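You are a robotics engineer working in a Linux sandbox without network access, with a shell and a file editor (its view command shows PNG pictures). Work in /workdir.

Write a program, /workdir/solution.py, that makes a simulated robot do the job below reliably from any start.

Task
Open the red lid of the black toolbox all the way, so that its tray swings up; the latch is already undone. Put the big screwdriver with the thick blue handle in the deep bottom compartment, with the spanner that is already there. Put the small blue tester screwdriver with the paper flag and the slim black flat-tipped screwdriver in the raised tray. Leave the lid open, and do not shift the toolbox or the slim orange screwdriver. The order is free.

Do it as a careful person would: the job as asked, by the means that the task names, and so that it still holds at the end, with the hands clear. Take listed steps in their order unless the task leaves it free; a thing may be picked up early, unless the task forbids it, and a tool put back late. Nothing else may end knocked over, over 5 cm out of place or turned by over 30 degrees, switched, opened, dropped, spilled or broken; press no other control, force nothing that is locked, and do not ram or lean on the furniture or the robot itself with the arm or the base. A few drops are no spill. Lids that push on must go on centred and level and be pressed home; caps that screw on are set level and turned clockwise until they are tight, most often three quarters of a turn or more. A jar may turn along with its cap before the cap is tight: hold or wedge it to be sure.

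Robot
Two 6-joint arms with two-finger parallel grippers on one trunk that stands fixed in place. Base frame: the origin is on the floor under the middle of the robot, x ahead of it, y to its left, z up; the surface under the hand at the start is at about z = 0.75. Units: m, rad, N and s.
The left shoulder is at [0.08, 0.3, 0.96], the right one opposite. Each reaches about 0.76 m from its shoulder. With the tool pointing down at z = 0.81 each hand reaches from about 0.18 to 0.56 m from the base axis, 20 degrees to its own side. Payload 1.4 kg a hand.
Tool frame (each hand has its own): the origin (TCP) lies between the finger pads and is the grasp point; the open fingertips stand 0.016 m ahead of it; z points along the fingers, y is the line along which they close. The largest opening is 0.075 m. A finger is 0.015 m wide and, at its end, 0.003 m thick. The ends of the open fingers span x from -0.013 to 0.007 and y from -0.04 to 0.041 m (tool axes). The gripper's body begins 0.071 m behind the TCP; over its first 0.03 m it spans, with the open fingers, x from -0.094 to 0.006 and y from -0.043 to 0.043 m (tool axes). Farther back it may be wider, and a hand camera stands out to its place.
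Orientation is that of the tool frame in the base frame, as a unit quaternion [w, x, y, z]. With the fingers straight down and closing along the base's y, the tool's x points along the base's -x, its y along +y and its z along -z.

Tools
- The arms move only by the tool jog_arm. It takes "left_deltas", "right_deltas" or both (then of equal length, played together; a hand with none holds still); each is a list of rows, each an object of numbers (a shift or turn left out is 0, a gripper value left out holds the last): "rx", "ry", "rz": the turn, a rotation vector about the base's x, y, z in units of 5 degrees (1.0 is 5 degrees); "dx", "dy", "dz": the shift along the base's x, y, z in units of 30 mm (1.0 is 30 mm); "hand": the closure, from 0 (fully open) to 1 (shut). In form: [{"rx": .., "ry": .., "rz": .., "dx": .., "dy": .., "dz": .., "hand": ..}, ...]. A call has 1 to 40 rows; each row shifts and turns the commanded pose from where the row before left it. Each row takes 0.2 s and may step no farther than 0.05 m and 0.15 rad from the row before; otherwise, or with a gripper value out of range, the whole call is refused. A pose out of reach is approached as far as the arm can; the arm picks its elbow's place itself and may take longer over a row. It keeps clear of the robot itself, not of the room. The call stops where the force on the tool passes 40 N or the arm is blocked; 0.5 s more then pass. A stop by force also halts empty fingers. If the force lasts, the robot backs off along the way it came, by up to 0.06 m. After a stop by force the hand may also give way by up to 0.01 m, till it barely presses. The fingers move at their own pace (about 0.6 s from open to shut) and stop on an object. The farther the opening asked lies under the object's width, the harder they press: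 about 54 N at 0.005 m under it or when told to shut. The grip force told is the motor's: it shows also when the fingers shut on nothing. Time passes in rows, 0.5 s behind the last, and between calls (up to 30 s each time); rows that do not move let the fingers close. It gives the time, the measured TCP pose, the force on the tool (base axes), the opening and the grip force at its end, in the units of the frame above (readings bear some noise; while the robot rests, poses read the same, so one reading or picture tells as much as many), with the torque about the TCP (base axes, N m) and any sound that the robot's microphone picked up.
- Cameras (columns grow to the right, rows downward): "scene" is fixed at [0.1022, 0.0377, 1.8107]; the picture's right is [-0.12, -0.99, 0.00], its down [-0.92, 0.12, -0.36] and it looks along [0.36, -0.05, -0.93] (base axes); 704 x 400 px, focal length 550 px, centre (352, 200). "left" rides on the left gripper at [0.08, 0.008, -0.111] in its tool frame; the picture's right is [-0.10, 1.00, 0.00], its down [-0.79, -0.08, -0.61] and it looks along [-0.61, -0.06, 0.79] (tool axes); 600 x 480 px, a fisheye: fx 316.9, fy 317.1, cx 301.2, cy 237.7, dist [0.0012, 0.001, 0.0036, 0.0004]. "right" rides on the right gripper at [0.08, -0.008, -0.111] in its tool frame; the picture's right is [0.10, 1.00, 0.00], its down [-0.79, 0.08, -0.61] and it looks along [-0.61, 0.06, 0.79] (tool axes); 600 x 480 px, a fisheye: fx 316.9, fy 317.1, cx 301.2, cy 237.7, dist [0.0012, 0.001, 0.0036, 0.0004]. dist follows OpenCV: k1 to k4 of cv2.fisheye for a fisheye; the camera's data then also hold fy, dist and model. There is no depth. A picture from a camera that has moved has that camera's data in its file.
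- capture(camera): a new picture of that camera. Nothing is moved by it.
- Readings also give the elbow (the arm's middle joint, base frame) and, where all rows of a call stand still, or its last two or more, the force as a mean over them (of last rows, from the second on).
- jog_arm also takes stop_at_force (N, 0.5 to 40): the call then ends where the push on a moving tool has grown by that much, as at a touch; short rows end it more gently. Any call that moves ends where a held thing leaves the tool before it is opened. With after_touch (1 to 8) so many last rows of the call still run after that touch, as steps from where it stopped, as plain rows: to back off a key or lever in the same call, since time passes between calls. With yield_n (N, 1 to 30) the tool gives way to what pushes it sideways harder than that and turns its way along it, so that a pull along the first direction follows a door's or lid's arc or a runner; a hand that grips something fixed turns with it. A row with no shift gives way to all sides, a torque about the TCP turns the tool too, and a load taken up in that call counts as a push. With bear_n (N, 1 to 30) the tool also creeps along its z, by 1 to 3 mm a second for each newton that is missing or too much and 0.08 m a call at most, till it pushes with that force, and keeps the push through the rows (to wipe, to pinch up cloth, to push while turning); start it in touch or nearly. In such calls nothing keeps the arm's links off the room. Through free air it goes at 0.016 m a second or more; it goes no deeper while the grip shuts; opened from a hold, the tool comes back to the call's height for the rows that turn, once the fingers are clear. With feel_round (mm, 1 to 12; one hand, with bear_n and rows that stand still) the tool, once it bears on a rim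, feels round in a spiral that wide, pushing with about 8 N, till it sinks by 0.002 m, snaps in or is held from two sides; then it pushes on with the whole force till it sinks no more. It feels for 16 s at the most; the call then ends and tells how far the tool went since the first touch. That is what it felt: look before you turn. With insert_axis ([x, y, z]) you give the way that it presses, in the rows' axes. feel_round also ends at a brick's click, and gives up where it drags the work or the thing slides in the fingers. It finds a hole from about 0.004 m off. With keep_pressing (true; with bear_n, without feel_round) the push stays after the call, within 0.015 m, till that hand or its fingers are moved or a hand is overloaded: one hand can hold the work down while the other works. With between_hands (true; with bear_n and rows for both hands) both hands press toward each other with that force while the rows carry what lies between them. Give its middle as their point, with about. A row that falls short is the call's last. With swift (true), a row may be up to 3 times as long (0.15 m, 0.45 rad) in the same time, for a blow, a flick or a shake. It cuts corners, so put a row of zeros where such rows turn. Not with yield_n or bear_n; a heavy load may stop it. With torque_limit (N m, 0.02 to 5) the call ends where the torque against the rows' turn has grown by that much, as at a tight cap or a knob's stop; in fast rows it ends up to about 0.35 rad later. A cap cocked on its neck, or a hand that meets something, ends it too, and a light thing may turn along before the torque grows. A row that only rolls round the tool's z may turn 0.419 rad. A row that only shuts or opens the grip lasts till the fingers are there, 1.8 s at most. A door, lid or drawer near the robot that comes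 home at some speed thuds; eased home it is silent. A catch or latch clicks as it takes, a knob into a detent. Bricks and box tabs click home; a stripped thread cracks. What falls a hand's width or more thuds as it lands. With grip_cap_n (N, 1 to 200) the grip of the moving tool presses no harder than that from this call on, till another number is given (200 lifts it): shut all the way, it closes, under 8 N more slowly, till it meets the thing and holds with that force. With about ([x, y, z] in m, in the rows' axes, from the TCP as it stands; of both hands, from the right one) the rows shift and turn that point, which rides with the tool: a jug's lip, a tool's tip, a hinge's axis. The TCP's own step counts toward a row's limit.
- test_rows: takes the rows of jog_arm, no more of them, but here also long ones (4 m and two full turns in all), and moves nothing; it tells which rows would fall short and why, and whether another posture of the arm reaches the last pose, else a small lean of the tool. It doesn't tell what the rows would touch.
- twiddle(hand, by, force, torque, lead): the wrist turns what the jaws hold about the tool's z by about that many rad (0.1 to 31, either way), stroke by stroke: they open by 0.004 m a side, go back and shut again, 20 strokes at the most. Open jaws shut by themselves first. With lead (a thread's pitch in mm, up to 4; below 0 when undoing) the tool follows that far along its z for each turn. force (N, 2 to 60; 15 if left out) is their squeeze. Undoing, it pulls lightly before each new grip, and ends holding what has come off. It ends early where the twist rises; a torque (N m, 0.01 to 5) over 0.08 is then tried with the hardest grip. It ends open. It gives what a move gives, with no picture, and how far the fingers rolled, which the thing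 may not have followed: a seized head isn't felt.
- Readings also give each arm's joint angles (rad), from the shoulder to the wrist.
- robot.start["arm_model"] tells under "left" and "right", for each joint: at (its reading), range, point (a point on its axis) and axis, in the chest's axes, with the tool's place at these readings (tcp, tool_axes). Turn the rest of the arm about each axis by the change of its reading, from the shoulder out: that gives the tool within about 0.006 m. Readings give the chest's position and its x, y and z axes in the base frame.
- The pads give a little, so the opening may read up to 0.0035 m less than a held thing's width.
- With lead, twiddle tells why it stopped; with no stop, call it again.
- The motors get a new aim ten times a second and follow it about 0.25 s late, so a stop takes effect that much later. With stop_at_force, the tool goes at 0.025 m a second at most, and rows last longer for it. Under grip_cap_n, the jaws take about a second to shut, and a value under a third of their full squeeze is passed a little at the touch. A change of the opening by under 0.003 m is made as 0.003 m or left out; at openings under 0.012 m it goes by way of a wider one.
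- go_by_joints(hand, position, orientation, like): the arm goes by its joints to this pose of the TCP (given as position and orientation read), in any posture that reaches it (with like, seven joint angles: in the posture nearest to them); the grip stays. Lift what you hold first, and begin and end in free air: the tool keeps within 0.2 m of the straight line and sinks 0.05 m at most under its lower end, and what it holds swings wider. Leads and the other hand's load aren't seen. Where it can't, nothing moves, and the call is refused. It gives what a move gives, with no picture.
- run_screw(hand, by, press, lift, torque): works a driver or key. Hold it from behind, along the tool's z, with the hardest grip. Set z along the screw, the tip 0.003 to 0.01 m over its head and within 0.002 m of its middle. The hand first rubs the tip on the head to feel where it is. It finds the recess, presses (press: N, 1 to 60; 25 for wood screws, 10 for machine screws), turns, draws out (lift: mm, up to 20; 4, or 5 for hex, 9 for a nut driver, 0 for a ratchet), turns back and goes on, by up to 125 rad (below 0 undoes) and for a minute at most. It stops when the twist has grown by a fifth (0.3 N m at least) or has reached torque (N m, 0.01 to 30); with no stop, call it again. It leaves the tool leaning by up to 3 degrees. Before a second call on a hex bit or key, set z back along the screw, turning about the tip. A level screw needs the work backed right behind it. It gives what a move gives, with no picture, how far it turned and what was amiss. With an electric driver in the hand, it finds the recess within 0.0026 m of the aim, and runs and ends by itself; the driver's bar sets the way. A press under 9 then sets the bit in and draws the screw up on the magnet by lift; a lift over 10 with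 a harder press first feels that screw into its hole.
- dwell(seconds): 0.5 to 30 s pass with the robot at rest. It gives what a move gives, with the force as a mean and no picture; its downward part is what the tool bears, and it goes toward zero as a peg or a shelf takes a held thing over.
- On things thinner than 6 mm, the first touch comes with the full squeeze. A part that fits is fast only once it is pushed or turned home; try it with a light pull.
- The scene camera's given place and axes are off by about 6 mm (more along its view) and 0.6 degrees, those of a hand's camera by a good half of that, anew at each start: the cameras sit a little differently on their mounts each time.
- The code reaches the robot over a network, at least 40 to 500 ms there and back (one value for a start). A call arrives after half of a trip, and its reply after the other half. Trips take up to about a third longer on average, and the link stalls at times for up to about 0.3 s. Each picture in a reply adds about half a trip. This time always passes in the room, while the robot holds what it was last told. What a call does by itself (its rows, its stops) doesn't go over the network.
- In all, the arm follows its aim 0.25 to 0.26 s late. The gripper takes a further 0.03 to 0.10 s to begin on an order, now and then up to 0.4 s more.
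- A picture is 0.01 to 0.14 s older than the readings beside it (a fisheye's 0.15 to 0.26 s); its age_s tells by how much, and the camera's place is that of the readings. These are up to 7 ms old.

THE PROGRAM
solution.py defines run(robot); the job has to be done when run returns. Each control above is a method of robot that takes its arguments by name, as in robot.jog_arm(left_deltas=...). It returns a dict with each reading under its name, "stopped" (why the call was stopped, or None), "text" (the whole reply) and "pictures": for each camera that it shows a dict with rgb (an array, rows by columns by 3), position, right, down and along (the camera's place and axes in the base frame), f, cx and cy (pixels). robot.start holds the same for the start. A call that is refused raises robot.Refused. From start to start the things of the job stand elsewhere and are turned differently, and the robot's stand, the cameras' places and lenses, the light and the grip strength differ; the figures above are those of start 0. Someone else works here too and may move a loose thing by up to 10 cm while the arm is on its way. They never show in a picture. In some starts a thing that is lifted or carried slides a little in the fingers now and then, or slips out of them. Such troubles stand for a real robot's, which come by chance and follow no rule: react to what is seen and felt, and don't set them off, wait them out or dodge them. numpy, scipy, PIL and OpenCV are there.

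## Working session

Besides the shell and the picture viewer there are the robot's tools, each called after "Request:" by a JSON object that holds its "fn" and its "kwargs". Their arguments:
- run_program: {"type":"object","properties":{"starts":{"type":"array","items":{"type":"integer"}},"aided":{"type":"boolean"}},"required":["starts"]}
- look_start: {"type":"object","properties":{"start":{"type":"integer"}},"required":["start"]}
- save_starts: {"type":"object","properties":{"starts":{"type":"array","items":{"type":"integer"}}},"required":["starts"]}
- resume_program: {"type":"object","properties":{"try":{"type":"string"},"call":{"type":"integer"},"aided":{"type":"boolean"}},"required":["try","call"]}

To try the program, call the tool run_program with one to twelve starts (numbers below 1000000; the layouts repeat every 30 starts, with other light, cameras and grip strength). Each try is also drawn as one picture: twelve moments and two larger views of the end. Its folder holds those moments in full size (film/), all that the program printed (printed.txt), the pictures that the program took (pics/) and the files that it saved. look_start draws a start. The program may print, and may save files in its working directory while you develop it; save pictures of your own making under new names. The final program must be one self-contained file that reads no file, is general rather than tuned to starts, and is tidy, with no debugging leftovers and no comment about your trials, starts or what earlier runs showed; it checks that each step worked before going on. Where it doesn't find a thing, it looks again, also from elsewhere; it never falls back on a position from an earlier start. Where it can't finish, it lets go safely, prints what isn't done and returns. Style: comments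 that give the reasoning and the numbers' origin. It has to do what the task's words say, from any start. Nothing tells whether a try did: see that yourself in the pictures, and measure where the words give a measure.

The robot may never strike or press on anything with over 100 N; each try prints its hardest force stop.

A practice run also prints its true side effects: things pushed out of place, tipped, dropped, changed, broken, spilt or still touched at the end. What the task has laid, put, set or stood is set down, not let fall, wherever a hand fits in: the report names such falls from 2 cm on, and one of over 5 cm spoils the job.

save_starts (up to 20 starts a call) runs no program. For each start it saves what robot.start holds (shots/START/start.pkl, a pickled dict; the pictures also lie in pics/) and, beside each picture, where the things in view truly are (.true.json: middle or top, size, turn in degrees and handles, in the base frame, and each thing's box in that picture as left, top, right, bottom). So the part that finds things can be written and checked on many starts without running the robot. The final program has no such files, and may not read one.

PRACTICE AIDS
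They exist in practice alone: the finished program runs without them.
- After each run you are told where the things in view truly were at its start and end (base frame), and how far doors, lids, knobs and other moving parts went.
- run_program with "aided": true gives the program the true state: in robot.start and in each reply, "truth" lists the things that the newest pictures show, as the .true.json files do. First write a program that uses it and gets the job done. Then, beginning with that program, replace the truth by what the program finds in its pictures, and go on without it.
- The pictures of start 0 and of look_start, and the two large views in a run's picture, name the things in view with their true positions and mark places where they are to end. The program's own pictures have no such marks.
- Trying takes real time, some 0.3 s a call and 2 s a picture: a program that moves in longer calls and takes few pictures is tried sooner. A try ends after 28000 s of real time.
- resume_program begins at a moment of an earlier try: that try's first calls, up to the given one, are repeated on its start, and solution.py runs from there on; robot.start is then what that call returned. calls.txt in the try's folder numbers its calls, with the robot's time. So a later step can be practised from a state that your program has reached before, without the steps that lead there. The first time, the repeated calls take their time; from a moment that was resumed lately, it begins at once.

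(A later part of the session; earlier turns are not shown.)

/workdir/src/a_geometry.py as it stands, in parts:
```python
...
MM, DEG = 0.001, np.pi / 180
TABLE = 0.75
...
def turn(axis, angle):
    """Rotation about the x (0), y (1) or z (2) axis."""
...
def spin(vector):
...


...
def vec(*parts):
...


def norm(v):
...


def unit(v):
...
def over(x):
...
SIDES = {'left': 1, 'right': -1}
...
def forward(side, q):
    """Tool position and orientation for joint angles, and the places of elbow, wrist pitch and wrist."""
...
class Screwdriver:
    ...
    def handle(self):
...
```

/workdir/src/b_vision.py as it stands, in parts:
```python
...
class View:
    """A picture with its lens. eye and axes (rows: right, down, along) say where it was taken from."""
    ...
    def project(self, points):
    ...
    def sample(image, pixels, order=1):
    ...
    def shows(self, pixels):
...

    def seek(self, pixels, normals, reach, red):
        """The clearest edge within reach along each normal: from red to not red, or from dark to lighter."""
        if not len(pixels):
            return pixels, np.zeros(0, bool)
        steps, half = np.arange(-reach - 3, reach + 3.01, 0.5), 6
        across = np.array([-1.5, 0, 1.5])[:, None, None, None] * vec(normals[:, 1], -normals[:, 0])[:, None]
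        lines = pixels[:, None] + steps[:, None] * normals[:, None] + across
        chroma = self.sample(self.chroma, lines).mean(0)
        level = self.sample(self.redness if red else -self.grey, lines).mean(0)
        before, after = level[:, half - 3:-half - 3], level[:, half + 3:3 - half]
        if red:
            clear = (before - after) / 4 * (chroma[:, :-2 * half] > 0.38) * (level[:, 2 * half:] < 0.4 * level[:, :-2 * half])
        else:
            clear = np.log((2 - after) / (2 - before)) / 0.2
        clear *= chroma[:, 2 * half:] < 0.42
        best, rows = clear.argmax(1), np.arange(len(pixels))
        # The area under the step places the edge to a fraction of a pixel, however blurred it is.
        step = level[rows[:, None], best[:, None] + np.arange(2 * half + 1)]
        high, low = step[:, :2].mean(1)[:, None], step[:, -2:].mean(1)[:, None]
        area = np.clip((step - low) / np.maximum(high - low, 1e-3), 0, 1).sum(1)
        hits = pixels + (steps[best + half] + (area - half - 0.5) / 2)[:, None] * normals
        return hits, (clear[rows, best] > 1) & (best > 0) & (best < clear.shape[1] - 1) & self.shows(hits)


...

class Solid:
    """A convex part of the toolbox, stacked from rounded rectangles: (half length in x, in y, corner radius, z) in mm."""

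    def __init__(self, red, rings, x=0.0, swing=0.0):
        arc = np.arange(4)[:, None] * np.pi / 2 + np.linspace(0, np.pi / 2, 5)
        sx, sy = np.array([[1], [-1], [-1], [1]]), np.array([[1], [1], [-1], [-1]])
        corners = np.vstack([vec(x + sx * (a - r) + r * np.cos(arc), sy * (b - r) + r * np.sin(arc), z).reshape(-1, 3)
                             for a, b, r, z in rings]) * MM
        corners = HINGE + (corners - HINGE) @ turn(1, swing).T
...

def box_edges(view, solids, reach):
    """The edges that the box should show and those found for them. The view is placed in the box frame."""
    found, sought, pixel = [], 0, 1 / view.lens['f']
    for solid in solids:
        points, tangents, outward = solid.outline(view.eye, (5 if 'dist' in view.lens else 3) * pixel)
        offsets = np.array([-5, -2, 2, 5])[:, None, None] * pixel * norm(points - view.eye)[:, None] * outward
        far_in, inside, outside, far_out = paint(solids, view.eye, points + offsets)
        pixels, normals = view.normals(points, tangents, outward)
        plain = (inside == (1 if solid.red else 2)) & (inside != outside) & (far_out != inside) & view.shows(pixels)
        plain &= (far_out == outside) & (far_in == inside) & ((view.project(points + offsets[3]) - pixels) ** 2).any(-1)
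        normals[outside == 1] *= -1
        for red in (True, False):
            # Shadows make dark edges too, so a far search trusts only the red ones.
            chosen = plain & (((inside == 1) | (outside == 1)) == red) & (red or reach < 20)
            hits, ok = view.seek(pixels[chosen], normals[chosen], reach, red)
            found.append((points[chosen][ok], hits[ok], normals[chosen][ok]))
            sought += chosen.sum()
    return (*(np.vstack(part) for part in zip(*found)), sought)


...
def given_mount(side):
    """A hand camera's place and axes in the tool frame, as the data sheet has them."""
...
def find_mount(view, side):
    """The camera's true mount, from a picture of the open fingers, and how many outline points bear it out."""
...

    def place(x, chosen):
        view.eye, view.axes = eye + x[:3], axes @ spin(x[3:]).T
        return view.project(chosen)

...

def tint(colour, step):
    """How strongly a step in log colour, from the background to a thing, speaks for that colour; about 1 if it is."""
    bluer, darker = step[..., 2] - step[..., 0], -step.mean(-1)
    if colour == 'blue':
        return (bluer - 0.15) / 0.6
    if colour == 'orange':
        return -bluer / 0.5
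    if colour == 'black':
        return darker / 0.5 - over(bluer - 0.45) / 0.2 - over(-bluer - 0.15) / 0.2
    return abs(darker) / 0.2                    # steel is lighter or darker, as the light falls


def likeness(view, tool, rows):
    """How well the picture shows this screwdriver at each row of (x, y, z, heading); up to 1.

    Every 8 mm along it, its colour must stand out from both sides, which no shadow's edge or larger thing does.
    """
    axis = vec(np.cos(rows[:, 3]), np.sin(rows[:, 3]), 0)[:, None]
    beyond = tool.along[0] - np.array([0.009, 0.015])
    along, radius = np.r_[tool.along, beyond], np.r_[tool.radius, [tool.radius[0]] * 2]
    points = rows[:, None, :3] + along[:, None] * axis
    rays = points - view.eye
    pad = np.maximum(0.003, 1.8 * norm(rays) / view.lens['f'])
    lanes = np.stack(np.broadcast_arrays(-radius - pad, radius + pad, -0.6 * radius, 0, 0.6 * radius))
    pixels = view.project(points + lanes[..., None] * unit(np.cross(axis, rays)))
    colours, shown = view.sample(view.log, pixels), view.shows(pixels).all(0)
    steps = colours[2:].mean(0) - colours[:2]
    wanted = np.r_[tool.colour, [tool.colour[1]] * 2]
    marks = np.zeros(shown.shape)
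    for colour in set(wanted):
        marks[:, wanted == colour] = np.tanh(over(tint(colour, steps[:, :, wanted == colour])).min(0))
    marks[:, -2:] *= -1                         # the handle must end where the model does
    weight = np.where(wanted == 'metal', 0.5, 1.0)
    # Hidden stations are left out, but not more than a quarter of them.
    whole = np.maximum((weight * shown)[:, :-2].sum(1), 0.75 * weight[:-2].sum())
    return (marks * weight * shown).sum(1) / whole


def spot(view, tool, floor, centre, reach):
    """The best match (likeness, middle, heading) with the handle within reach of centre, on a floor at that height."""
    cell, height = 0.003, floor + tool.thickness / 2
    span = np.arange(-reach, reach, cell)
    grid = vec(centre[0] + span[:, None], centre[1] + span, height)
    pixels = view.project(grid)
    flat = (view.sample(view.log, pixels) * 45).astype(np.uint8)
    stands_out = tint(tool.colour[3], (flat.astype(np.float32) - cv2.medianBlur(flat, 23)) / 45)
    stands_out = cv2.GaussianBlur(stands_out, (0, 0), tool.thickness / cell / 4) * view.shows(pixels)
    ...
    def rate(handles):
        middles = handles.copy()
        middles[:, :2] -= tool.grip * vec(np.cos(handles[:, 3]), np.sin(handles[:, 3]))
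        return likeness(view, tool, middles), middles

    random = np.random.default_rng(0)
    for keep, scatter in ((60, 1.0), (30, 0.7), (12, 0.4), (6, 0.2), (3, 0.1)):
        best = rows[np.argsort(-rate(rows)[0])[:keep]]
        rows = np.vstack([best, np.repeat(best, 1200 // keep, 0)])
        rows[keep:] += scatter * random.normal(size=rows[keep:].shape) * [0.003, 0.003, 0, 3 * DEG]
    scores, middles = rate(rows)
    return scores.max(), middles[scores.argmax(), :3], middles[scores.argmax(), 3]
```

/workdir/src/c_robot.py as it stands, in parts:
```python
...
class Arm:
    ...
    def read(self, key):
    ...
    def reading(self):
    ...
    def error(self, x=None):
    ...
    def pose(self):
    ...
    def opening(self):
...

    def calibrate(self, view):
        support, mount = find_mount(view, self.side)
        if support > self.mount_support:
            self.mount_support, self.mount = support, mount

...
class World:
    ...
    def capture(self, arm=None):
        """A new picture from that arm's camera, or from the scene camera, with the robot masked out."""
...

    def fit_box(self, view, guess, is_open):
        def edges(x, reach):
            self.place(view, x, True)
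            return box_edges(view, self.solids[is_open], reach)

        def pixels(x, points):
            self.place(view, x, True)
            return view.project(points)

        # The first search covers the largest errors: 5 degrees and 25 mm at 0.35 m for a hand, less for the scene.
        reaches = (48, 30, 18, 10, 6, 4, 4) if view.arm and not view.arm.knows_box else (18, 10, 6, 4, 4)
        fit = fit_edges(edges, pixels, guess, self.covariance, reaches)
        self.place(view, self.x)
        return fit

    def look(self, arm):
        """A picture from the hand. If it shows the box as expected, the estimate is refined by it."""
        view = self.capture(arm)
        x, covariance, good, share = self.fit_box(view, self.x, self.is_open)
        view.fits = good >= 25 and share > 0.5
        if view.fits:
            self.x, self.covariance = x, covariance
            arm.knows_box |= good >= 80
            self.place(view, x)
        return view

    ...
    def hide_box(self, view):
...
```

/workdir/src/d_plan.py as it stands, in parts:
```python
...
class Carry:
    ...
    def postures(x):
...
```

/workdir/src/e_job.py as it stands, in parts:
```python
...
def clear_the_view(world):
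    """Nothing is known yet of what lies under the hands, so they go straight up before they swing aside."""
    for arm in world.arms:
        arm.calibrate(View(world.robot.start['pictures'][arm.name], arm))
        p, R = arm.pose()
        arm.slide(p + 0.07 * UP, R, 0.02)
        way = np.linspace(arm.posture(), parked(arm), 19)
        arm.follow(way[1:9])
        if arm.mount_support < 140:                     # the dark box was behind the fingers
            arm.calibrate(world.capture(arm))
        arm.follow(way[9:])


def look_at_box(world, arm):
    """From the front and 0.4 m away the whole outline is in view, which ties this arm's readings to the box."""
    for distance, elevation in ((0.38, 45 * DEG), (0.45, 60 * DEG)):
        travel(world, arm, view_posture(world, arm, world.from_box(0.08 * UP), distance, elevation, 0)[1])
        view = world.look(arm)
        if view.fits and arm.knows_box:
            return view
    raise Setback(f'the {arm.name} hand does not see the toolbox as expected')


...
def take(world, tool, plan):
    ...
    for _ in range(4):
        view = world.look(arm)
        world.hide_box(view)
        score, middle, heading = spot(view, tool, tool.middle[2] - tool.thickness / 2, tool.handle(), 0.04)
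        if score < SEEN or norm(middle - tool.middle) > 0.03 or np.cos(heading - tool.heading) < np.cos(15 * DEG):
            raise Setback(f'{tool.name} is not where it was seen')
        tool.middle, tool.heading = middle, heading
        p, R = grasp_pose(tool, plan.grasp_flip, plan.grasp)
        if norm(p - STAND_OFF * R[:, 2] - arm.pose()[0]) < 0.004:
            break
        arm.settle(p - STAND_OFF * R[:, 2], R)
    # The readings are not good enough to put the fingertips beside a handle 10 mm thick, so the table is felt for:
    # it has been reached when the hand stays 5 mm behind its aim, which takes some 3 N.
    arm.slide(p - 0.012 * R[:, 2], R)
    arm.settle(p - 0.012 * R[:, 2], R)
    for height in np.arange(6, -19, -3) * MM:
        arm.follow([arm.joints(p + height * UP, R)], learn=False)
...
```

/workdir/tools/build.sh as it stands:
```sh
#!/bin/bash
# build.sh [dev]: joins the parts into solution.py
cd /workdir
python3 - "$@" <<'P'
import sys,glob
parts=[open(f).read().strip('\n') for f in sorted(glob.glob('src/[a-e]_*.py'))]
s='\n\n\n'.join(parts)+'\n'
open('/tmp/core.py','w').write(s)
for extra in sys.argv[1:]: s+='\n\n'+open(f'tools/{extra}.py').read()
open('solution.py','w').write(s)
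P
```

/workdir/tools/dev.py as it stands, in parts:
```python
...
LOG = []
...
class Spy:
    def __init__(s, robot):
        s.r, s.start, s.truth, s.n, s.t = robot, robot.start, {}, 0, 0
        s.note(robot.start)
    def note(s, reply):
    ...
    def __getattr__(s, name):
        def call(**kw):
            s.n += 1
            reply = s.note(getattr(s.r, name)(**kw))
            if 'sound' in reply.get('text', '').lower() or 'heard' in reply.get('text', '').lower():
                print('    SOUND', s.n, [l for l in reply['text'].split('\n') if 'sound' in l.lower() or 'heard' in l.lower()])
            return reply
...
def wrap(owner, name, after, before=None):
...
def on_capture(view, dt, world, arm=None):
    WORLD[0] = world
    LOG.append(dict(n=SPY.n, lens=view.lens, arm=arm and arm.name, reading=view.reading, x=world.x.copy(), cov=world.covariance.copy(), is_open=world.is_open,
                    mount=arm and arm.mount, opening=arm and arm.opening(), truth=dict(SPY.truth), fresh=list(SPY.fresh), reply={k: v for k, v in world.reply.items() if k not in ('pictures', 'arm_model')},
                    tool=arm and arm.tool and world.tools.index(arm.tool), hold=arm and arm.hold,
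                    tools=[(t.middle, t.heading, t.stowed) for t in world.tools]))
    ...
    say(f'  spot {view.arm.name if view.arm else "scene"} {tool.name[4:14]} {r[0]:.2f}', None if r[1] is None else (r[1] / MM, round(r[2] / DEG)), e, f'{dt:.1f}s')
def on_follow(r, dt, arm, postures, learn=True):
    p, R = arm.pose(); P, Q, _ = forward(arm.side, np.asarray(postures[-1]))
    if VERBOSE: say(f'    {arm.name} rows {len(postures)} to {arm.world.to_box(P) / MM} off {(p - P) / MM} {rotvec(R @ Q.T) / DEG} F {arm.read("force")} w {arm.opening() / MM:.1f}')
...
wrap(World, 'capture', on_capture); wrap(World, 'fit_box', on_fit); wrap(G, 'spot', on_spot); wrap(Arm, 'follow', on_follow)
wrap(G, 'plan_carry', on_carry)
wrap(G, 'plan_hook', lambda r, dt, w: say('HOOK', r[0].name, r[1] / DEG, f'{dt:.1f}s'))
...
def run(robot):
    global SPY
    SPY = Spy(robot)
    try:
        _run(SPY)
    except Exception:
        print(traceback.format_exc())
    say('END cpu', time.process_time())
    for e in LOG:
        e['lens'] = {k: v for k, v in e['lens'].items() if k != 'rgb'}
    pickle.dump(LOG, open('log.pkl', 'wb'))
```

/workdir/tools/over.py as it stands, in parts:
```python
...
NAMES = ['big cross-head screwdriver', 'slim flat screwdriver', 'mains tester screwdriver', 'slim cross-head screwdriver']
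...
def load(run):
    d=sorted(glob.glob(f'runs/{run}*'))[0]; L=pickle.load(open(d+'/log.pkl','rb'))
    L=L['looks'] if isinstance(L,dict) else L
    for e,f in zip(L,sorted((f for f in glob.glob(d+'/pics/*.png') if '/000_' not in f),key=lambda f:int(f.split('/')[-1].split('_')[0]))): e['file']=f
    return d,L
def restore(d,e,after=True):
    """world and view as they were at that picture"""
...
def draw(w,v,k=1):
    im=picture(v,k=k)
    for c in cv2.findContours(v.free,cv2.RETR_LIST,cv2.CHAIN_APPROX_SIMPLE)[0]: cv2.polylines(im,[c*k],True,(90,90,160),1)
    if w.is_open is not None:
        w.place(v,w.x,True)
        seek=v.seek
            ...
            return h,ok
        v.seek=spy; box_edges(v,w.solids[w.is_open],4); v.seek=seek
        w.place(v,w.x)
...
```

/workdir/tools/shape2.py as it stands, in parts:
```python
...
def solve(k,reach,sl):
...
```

View /workdir/pics/a.png

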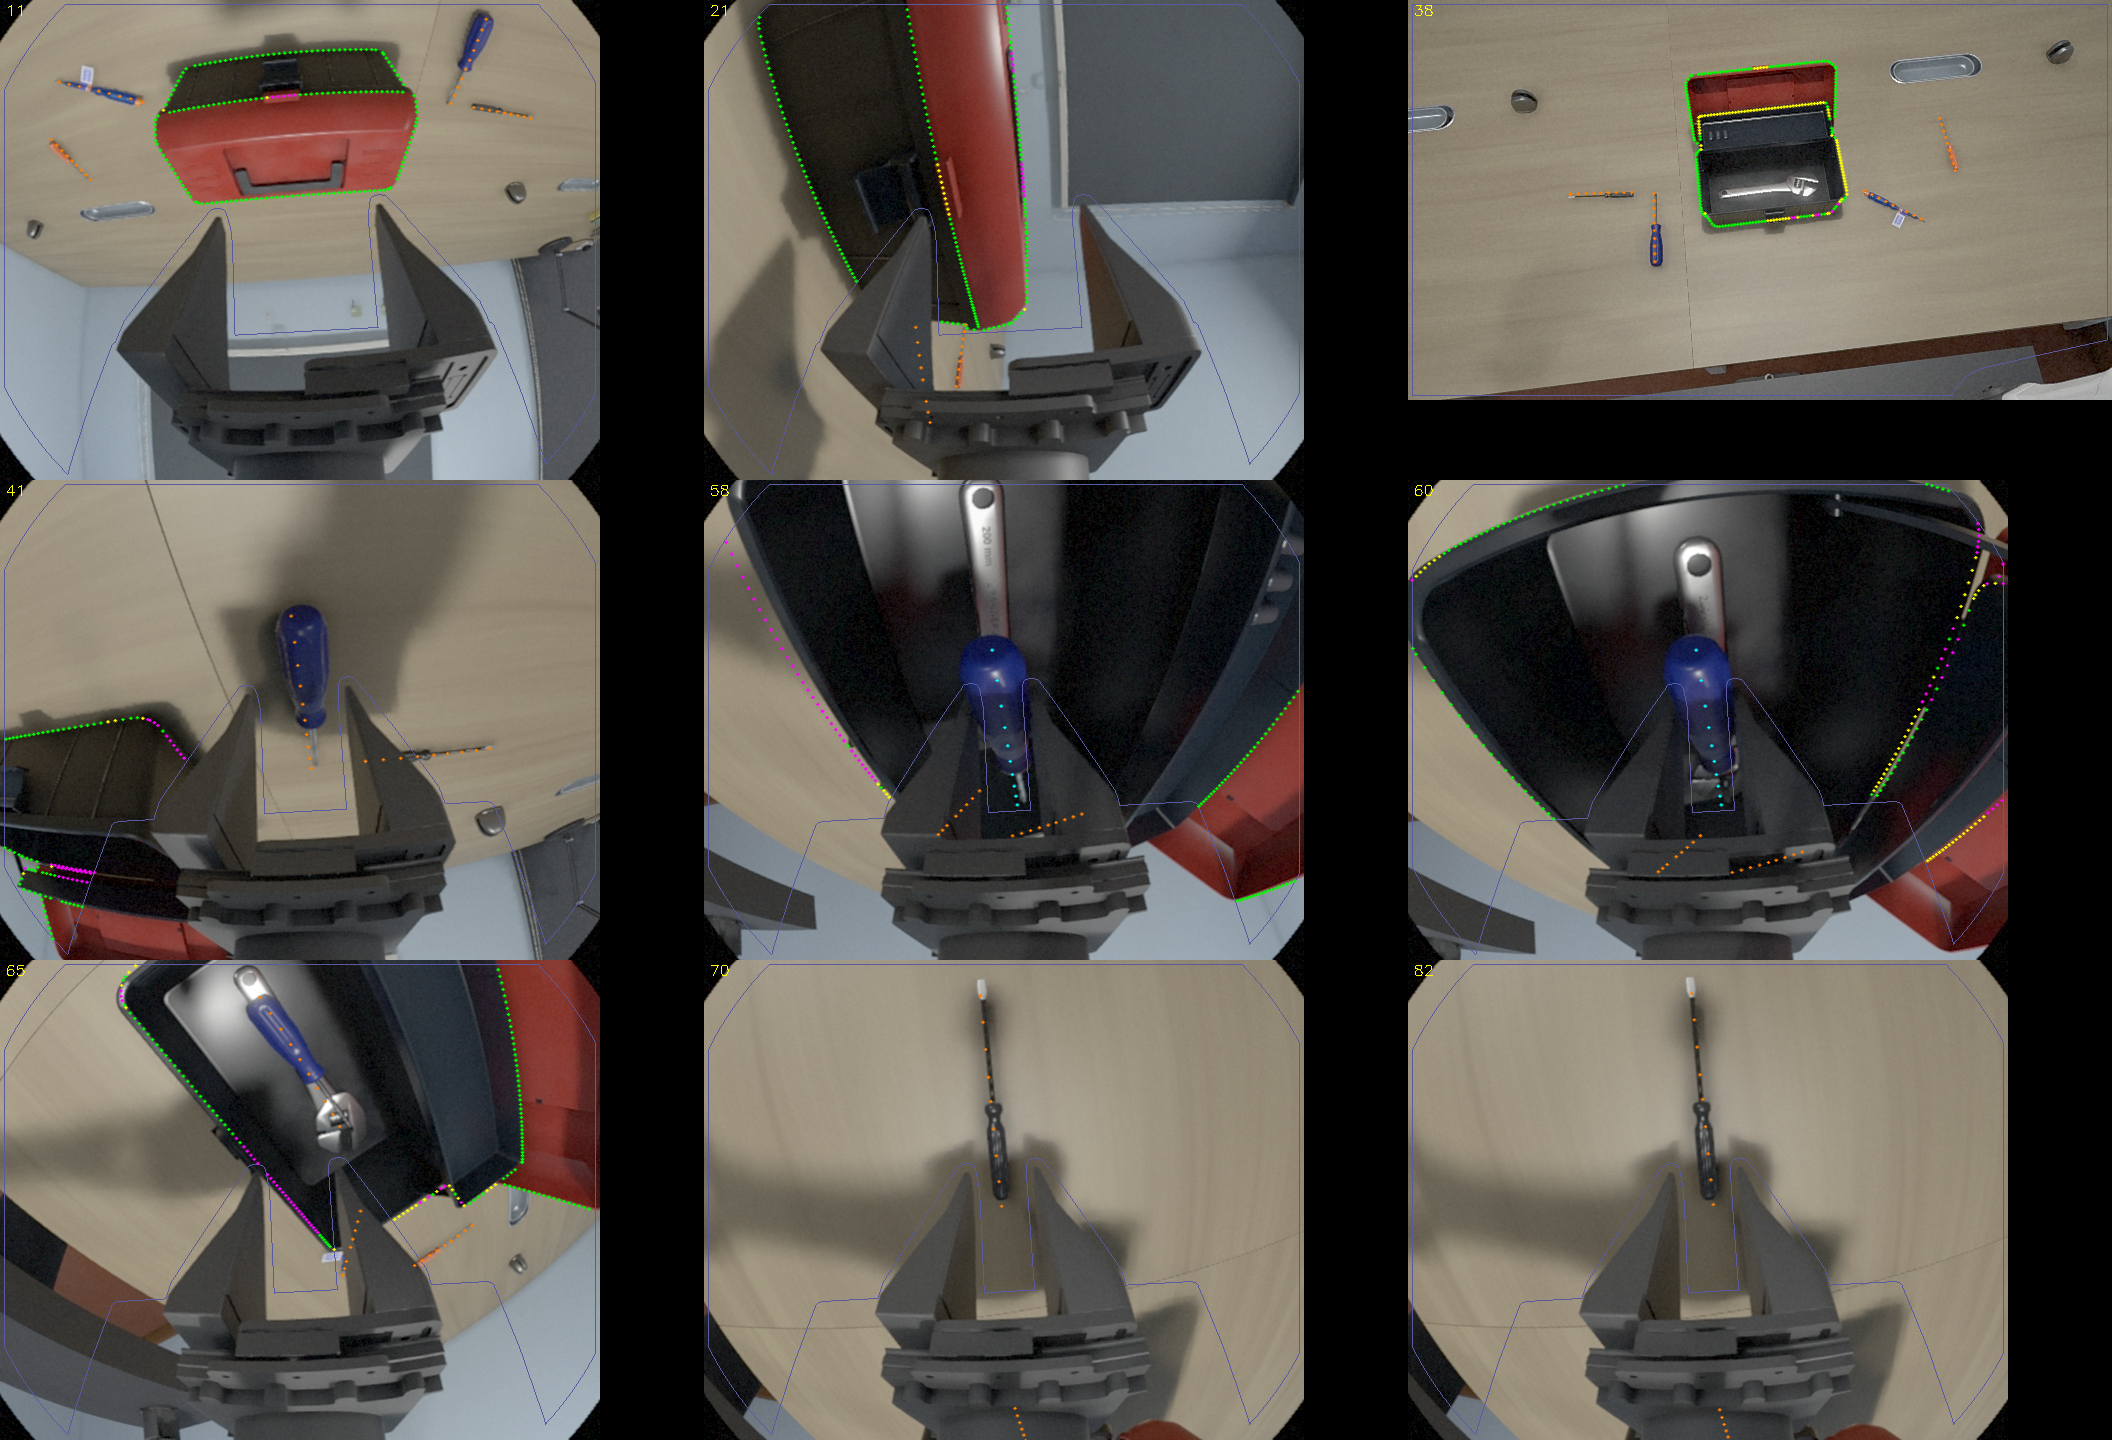

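```bash
cd /workdir; OMP_NUM_THREADS=1 python3 tools/over.py 009 119 121 127 134 148 150 156 158 129 >/dev/null
```

```text
(no output)
```

View /workdir/pics/a.png

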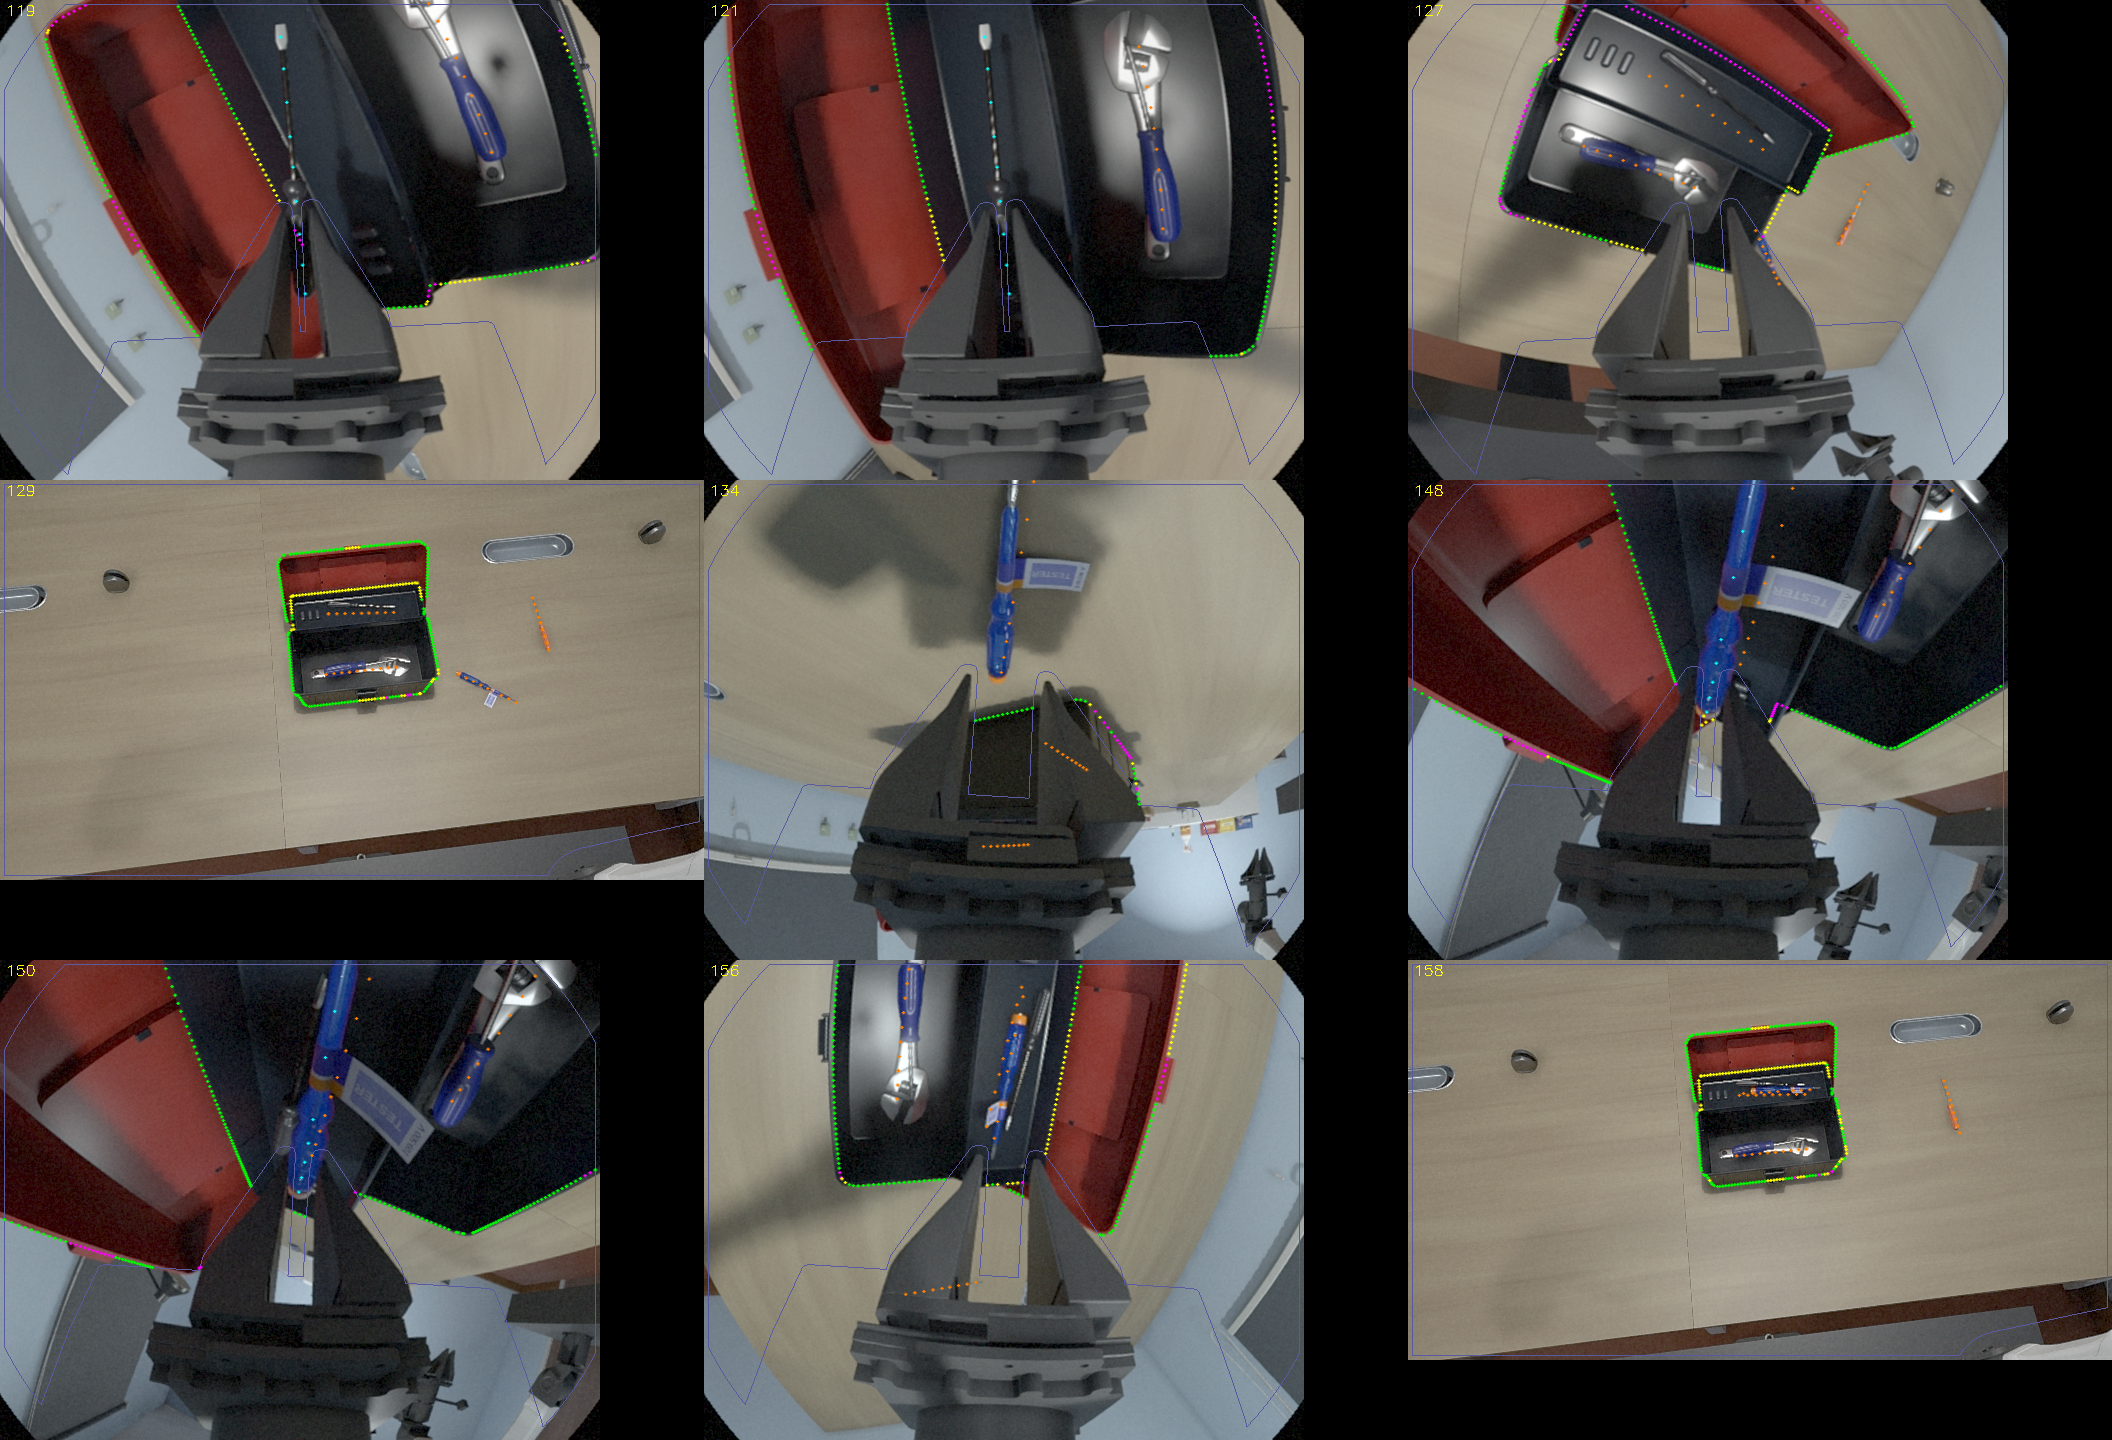

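```bash
cd /workdir; python3 - <<'E'
p='/workdir/src/b_vision.py'; s=open(p).read()
a=s.index('    def seek(self'); b=s.index('class Solid:')
s=s[:a]+'''    def span(self, points, slack):
        """By how many pixels these points may be off, if the camera is off by slack and by 1 degree for each 5 mm."""
        return self.lens['f'] * slack * (3.5 + 1 / norm(points - self.eye))

    def seek(self, pixels, normals, reach, red):
        """The clearest edge within reach along each normal: from red to not red, or from dark to lighter."""
        if not len(pixels):
            return pixels, np.zeros(0, bool)
        reach, half = np.clip(reach, 4, 60), 6
        steps = np.arange(-reach.max() - 3, reach.max() + 3.5, 0.5)
        across = np.array([-1.5, 0, 1.5])[:, None, None, None] * vec(normals[:, 1], -normals[:, 0])[:, None]
        lines = pixels[:, None] + steps[:, None] * normals[:, None] + across
        chroma = self.sample(self.chroma, lines).mean(0)
        level = self.sample(self.redness if red else -self.grey, lines).mean(0)
        before, after = level[:, half - 3:-half - 3], level[:, half + 3:3 - half]
        if red:
            clear = (before - after) / 4 * (chroma[:, :-2 * half] > 0.38) * (level[:, 2 * half:] < 0.4 * level[:, :-2 * half])
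        else:
            clear = np.log((6 - after) / (6 - before)) / 0.17
        clear *= (chroma[:, 2 * half:] < 0.42) * (abs(steps[half:-half]) <= reach[:, None])
        best, rows = clear.argmax(1), np.arange(len(pixels))
        # The area under the step places the edge to a fraction of a pixel, however blurred it is.
        step = level[rows[:, None], best[:, None] + np.arange(2 * half + 1)]
        high, low = step[:, :2].mean(1)[:, None], step[:, -2:].mean(1)[:, None]
        area = np.clip((step - low) / np.maximum(high - low, 1e-3), 0, 1).sum(1)
        hits = pixels + (steps[best + half] + (area - half - 0.5) / 2)[:, None] * normals
        return hits, (clear[rows, best] > 1) & (abs(steps[best + half]) < reach - 0.5) & self.shows(hits)


def fit_edges(view, place, edges, guess, covariance, slack):
    """Fits parameters, known beforehand as guess and covariance, so that a model's outline meets the picture's edges.

    place(x) puts the view in the model's frame. edges(slack) gives model points, the pixels found for them, the normals
    there and how many were looked for. Returns x, its covariance, and the number and share of the points that fit.
    """
    x, prior = guess.copy(), np.linalg.inv(covariance)
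    for slack in np.geomspace(slack, 0.0008, 7):
        place(x)
        points, hits, normals, sought = edges(slack)
        if len(points) < 10:
            return guess, covariance, 0, 0.0
        noise = np.hypot(0.7, 0.0005 * view.lens['f'] / norm(points - view.eye))    # the model is good to half a mm
        scale, misses = np.maximum(noise, view.span(points, slack) / 5), []
        for nudge in np.vstack([0 * x, 1e-6 * np.eye(len(x))]):
            place(x + nudge)
            misses.append(((view.project(points) - hits) * normals).sum(-1))
        miss, slope, step = misses[0], (np.array(misses[1:]) - misses[0]).T / 1e-6, 0 * x
        for widen in (3, 2, 1.5, 1, 1, 1):
            # Cauchy weights; neighbouring points share the model's faults, so each counts as three times as noisy.
            weight = 1 / (1 + ((miss + slope @ step) / (scale * widen)) ** 2) / (3 * scale) ** 2
            known = slope.T @ (weight[:, None] * slope) + prior
            step = np.linalg.solve(known, -slope.T @ (weight * miss) - prior @ (x - guess))
        x = x + step
    good = int((abs(miss + slope @ step) < 2 * noise).sum())
    return x, np.linalg.inv(known), good, good / sought


'''+s[b:]
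s=s.replace("def box_edges(view, solids, reach):","def box_edges(view, solids, slack):")
s=s.replace('''& (red or reach < 20)
            hits, ok = view.seek(pixels[chosen], normals[chosen], reach, red)''','''& (red or slack < 0.01)
            hits, ok = view.seek(pixels[chosen], normals[chosen], view.span(points[chosen], slack), red)''')
s=s.replace('''(far_in == inside) & ((view.project(points + offsets[3]) - pixels) ** 2).any(-1)''','''(far_in == inside)''')
a=s.index('    def place(x, chosen):'); b=s.index('def tint(')
s=s[:a]+'''    def place(x):
        view.eye, view.axes = eye + x[:3], axes @ spin(x[3:]).T

    def edges(slack):
        pixels, normals = view.normals(points, tangents, outward)
        hits, ok = view.seek(pixels, normals, view.span(points, slack), False)
        return points[ok], hits[ok], normals[ok], len(points)

    x, _, good, _ = fit_edges(view, place, edges, np.zeros(6), np.diag(np.repeat([0.005, 0.008], 3) ** 2), 0.005)
    place(x)
    return good, (view.eye, view.axes)


'''+s[b:]
a=s.index('def likeness('); b=s.index('def spot(')
s=s[:a]+'''def likeness(view, tool, middles, axes):
    """How well the picture shows this screwdriver at each of these places; up to 1.

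    Every 8 mm along it, its colour must stand out from both sides, which no shadow's edge or larger thing does.
    Beyond either end it must not.
    """
    past = np.array([0.009, 0.015])
    along = np.r_[tool.along, tool.along[0] - past, tool.along[-1] + past]
    radius, wanted = (np.r_[values, values[[1, 1, -1, -1]]] for values in (tool.radius, tool.colour))
    points = middles[:, None] + along[:, None] * axes[:, None]
    rays = points - view.eye
    pad = np.maximum(0.003, 1.8 * norm(rays) / view.lens['f'])
    lanes = np.stack(np.broadcast_arrays(-radius - pad, radius + pad, -0.6 * radius, 0.6 * radius))
    pixels = view.project(points + lanes[..., None] * unit(np.cross(axes[:, None], rays)))
    colours, shown = view.sample(view.log, pixels), view.shows(pixels).all(0)
    steps, marks = colours[2:] - colours[:2], np.zeros(shown.shape)
    for colour in set(wanted):
        marks[:, wanted == colour] = np.tanh(over(tint(colour, steps[:, :, wanted == colour])).min(0))
    marks[:, -4:] *= -1
    marks = np.where(shown, marks, np.r_[np.full(len(along) - 4, 0.35), np.zeros(4)])   # hidden parts say little
    weight = np.where(wanted == 'metal', 0.5, 1.0)
    return marks @ weight / weight[:-4].sum()


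'''+s[b:]
s=s.replace('''        middles = handles.copy()
        middles[:, :2] -= tool.grip * vec(np.cos(handles[:, 3]), np.sin(handles[:, 3]))
        return likeness(view, tool, middles), middles
''','''        axes = turn(2, handles[:, 3])[..., 0]
        middles = handles[:, :3] - tool.grip * axes
        return likeness(view, tool, middles, axes), middles
''').replace("middles[scores.argmax(), :3], middles[scores.argmax(), 3]","middles[scores.argmax()], rows[scores.argmax(), 3]")
open(p,'w').write(s)

p='/workdir/src/c_robot.py'; s=open(p).read()
a=s.index('    def fit_box('); b=s.index('    def look(')
s=s[:a]+'''    def fit_box(self, view, guess, is_open):
        slack = 0.025 if view.arm and not view.arm.knows_box else 0.008
        fit = fit_edges(view, lambda x: self.place(view, x, True),
                        lambda slack: box_edges(view, self.solids[is_open], slack), guess, self.covariance, slack)
        self.place(view, self.x)
        return fit

'''+s[b:]
s=s.replace('''    def calibrate(self, view):
        support, mount = find_mount(view, self.side)''','''    def calibrate(self, reply):
        support, mount = find_mount(View(reply['pictures'][self.name], self), self.side)''')
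open(p,'w').write(s)
p='/workdir/src/e_job.py'; s=open(p).read()
s=s.replace("arm.calibrate(View(world.robot.start['pictures'][arm.name], arm))","arm.calibrate(world.robot.start)")
s=s.replace("arm.calibrate(world.capture(arm))","arm.calibrate(world.robot.capture(camera=arm.name))")
s=s.replace("- arm.pose()[0]) < 0.004:","- arm.pose()[0]) < 0.012:")
open(p,'w').write(s)

p='/workdir/tools/dev.py'; s=open(p).read()
s=s.replace("""            reply = s.note(getattr(s.r, name)(**kw))
""","""            reply = s.note(getattr(s.r, name)(**kw))
            s.pics += name == 'capture'
""").replace("        s.note(robot.start)","        s.pics = 0; s.note(robot.start)")
s=s.replace("LOG.append(dict(n=SPY.n,","LOG.append(dict(n=SPY.n, pic=SPY.n + SPY.pics,")
s=s.replace("""def on_follow(r, dt, arm, postures, learn=True):
""","""MOVES = []
def before_send(arm, rows): MOVES.append(dict(n=SPY.n + 1, arm=arm.name, rows=rows, aim=arm.aim, before=arm.reading(), held=arm.tool is not None))
def on_send(r, dt, arm, rows): MOVES[-1].update(after=arm.reading(), joints=arm.read('joint angles'), force=arm.read('force'), t=SPY.t, width=arm.opening())
def on_follow(r, dt, arm, postures, learn=True):
    MOVES[-1].update(target=np.asarray(postures[-1]) - arm.error(), learn=learn)
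""")
s=s.replace("wrap(G, 'plan_carry', on_carry)","wrap(G, 'plan_carry', on_carry); wrap(Arm, 'send', on_send, before_send)")
s=s.replace("pickle.dump(LOG,","pickle.dump(dict(looks=LOG, moves=MOVES),")
open(p,'w').write(s)
p='/workdir/tools/over.py'; s=open(p).read()
s=s.replace("key=lambda f:int(f.split('/')[-1].split('_')[0]))): e['file']=f","""key=lambda f:int(f.split('/')[-1].split('_')[0]))): e['file']=f'{d}/pics/{e["pic"]:03d}_{e["arm"] or "scene"}.png' if 'pic' in e else f""")
s=s.replace("box_edges(v,w.solids[w.is_open],4)","box_edges(v,w.solids[w.is_open],0.0008)")
open(p,'w').write(s)
E
tools/build.sh dev
cat > /tmp/t2.py <<'E'
import sys; sys.path.insert(0,'tools')
from over import *
d,L=load(sys.argv[1])
for e in L:
    if e['is_open'] is None: continue
    w,v=restore(d,e,False)
    if v.arm: v.arm.knows_box=e['n'] not in (11,131)
    x,c,good,share=w.fit_box(v,w.x,w.is_open)
    old=max(e['fits'],key=lambda f:f[2])
    msg=f"{e['n']} {e['arm']} good {good} {share:.2f} old {old[1]} {old[2]:.2f}"
    if v.arm:
        rel = lambda x: (forward(v.arm.side, v.reading + v.arm.error(x))[0] - np.r_[x[:2], TABLE]) @ turn(2, x[2])
        msg+=f' moved {(rel(x)-rel(w.x))/MM} old {(rel(old[0])-rel(w.x))/MM}'
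    print(msg)
    w.x=old[0]; w.place(v,w.x); w.hide_box(v)
    for t,n in zip(w.tools,NAMES):
        if t.middle is None or t.stowed: continue
        if v.arm and (v.arm.tool or norm(v.arm.pose()[0]-t.handle())>0.07): continue
        s,m,h=spot(v,t,TABLE,t.handle(),0.04); T=e['truth'][n]; off=w.x[:2]-np.array(e['truth']['toolbox']['centre'][:2])-[0.003,0]
        if m is not None: print('     ',t.name,f'{s:.2f}',(m[:2]-T['centre'][:2]-off)@turn(2,h)[:2,:2]/MM,f"{(h/DEG-T['yaw']+180)%360-180:.1f}")
for s in range(30):
    r=pickle.load(open(f'shots/{s}/start.pkl','rb'))
    print(s,[(lambda f:(f[0],(f[1][0]-given_mount(SIDES[h])[0])/MM))(find_mount(View(r['pictures'][h],None),SIDES[h])) for h in SIDES])
E
OMP_NUM_THREADS=1 python3 /tmp/t2.py 009
```

```text
11 left good 171 0.97 old 169 0.95 moved [ -1.9  14.5 -11.9] old [ -1.9  14.5 -11.9]
16 left good 175 0.94 old 159 0.86 moved [ 8.7 -5.8 -1.6] old [ 8.8 -5.4 -1.8]
21 left good 182 0.93 old 171 0.88 moved [-0.7 -0.8 -1.8] old [-0.7 -0.9 -2. ]
23 left good 182 0.91 old 171 0.84 moved [-0.4 -0.5 -0. ] old [-0.5 -0.7 -0.1]
38 None good 155 0.63 old 149 0.60
      the big blue screwdriver 0.84 [ 2.1 -1. ] -1.0
      the slim black screwdriver 0.74 [-4.2 -1.3] -0.4
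      the blue tester 0.77 [-3.2 -2.6] -0.8
      the orange screwdriver 0.59 [-2.4  5.4] 1.4
41 left good 60 0.57 old 62 0.59 moved [ 1.4  0.4 -0.2] old [ 1.4  0.4 -0.2]
      the big blue screwdriver 0.71 [2.2 3.7] -1.4
45 left good 63 0.60 old 62 0.59 moved [-0.8 -0.2 -0.8] old [-0.9 -0.2 -0.8]
      the big blue screwdriver 0.65 [2.  3.8] -1.3
58 left good 85 0.92 old 51 0.59 moved [-5.8  2.   2. ] old [-4.1  1.   1.2]
60 left good 102 0.68 old 76 0.50 moved [-3.1 -2.4  0.2] old [-3.2 -2.3  0.4]
65 left good 109 0.69 old 108 0.68 moved [-3.5  0.7 -2. ] old [-3.5  0.8 -2.1]
67 None good 165 0.67 old 156 0.63
      the slim black screwdriver 0.74 [-3.1 -0.6] -0.2
      the blue tester 0.77 [-3.1 -2. ] -0.6
      the orange screwdriver 0.59 [-9.9  4.5] 0.3
70 left good 0 0.00 old 0 0.00 moved [0. 0. 0.] old [0. 0. 0.]
      the slim black screwdriver 0.87 [ 1.7 -1. ] -0.1
76 left good 0 0.00 old 0 0.00 moved [0. 0. 0.] old [0. 0. 0.]
      the slim black screwdriver 0.74 [ 3.9 -0.7] 0.1
82 left good 0 0.00 old 0 0.00 moved [0. 0. 0.] old [0. 0. 0.]
      the slim black screwdriver 0.80 [ 1.9 -1.7] 0.9
84 None good 149 0.60 old 151 0.61
      the slim black screwdriver 0.75 [-3.6 -0.5] -0.3
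      the blue tester 0.77 [-2.7 -1.9] -0.5
      the orange screwdriver 0.57 [-2.1  4.6] 0.6
87 left good 0 0.00 old 0 0.00 moved [0. 0. 0.] old [0. 0. 0.]
      the slim black screwdriver 0.80 [ 1.8 -0.8] 0.1
93 left good 0 0.00 old 0 0.00 moved [0. 0. 0.] old [0. 0. 0.]
      the slim black screwdriver 0.82 [ 0.4 -3.6] -0.1
95 left good 0 0.00 old 0 0.00 moved [0. 0. 0.] old [0. 0. 0.]
      the slim black screwdriver 0.82 [ 2.4 -3.2] 0.1
101 left good 0 0.00 old 0 0.00 moved [0. 0. 0.] old [0. 0. 0.]
      the slim black screwdriver 0.71 [ 2.1 -2.5] -0.0
119 left good 143 0.81 old 119 0.66 moved [-6.   1.1 -2.3] old [-6.1  0.4 -1.9]
121 left good 119 0.75 old 103 0.66 moved [-2.7  0.4 -0.5] old [-2.8  0.6 -0.3]
127 left good 112 0.52 old 92 0.43 moved [-1.1  0.3 -3. ] old [-1.6  0.5 -2.4]
129 None good 149 0.61 old 164 0.67
      the blue tester 0.77 [-3.  -1.9] -0.6
      the orange screwdriver 0.59 [-1.6  5. ] 1.4
131 right good 133 0.81 old 132 0.80 moved [-6.7 -3.6 -2.7] old [-6.7 -3.7 -2.5]
134 right good 29 0.67 old 23 0.59 moved [5.2 2.8 6.8] old [-2.6  0.5 -0.4]
      the blue tester 0.89 [-10.2   2.6] 1.1
137 right good 32 0.73 old 24 0.60 moved [5.4 2.5 6.2] old [-2.4 -0.5 -0.9]
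      the blue tester 0.91 [-10.2   2.8] 1.1
148 right good 143 0.83 old 142 0.84 moved [-8.2  3.7 -2.5] old [-8.4  4.2 -2.5]
150 right good 136 0.87 old 140 0.89 moved [-0.7  1.7  0.2] old [-0.9  1.8  0.2]
156 right good 115 0.70 old 102 0.61 moved [-2.8 -1.8  1.2] old [-2.8 -1.8  1.2]
158 None good 155 0.63 old 161 0.66
      the orange screwdriver 0.59 [-5.9  4.8] 0.8
0 [(137, array([ 5.2,  1.9, -0.8])), (127, array([-1. , -0.3, -1.5]))]
1 [(143, array([ 1.7, -2.6, -4.5])), (107, array([0.2, 3.2, 2.1]))]
2 [(144, array([-0.4,  2.1, -1.9])), (44, array([ 1.1,  0.5, -1.5]))]
3 [(144, array([ 3.6,  0.7, -5.3])), (117, array([-1. ,  0.7,  5.9]))]
4 [(137, array([-2.3, -0.4, -1. ])), (100, array([0.8, 3.4, 4.3]))]
5 [(144, array([-5. , -0.4,  2.6])), (118, array([ 1.8,  1.7, -3.5]))]
6 [(145, array([1.2, 0.1, 0. ])), (112, array([-4.2,  0.2,  3.4]))]
7 [(143, array([-0.2,  0.6,  0.7])), (95, array([ 3.9, -0.1, -4.2]))]
8 [(133, array([ 2.3, -0.6, -2.7])), (122, array([1.3, 1.3, 2.4]))]
9 [(130, array([ 1.3, -3.9, -5.8])), (127, array([-8.9, -1.2,  9.2]))]
10 [(126, array([ 2.2,  1.4, -1. ])), (139, array([ 3.4,  1. , -6.2]))]
11 [(139, array([ 3. , -1.3, -6. ])), (123, array([-2. ,  0. ,  2.4]))]
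12 [(131, array([-4.5, -2.7,  3.5])), (132, array([-4.2, -1.1,  2.4]))]
13 [(137, array([ 1.4, -2.7, -0.9])), (106, array([-6.1, -1.6,  6.1]))]
14 [(127, array([-2.6,  1.4,  1. ])), (140, array([ 4.2,  1.7, -2.2]))]
15 [(75, array([ 1.9, -0.3,  1.5])), (143, array([ 0.6,  2.1, -0.9]))]
16 [(140, array([ 5.1,  3.2, -6.1])), (70, array([ 1.1, -1.6, -2.7]))]
17 [(138, array([-0.2,  1.9,  2.9])), (128, array([-2.9,  2.8,  6.2]))]
18 [(145, array([2.6, 1.6, 0.1])), (29, array([ 1.3, -1.1, -0.7]))]
19 [(142, array([ 0.2,  1.4, -0. ])), (143, array([ 1.6,  0.3, -2.8]))]
20 [(144, array([-4.6, -0.3,  0.5])), (73, array([-3.3,  1.6,  0.6]))]
21 [(135, array([ 1.3, -4.9, -2.7])), (132, array([ 2.5,  0.2, -5.5]))]
22 [(110, array([ 1. , -2.6, -1.6])), (142, array([-0.6,  1.2, -0.1]))]
23 [(144, array([ 1.7,  0.2, -3.7])), (122, array([-3.1, -3.8, -0.1]))]
24 [(144, array([-0.1, -1.5,  0.2])), (146, array([-2.1, -0.9,  8.4]))]
25 [(140, array([-5.4,  0.6,  0.9])), (116, array([-4.2, -0.1,  1. ]))]
26 [(102, array([-0. ,  2.4, -2.2])), (142, array([-2.6,  1. ,  4.8]))]
27 [(138, array([-4. ,  2.9, -3.6])), (108, array([-1.6, -2.9, -5.7]))]
28 [(135, array([ 0.2, -1.9, -3.4])), (133, array([0.3, 1.6, 0.7]))]
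29 [(124, array([-1.5, -0.5,  0.7])), (129, array([ 0.2,  0.1, -4.2]))]
```

```bash
cd /workdir; sed -i 's/view.fits = good >= 25 and share > 0.5/view.fits = good >= 70 and share > 0.5          # a glimpse of one side may be a shadow'"'"'s edge/; s/arm.knows_box |= good >= 80/arm.knows_box = True/' src/c_robot.py; sed -i 's/if view.fits and arm.knows_box:/if view.fits:/' src/e_job.py; tools/build.sh dev
```

```text
(no output)
```

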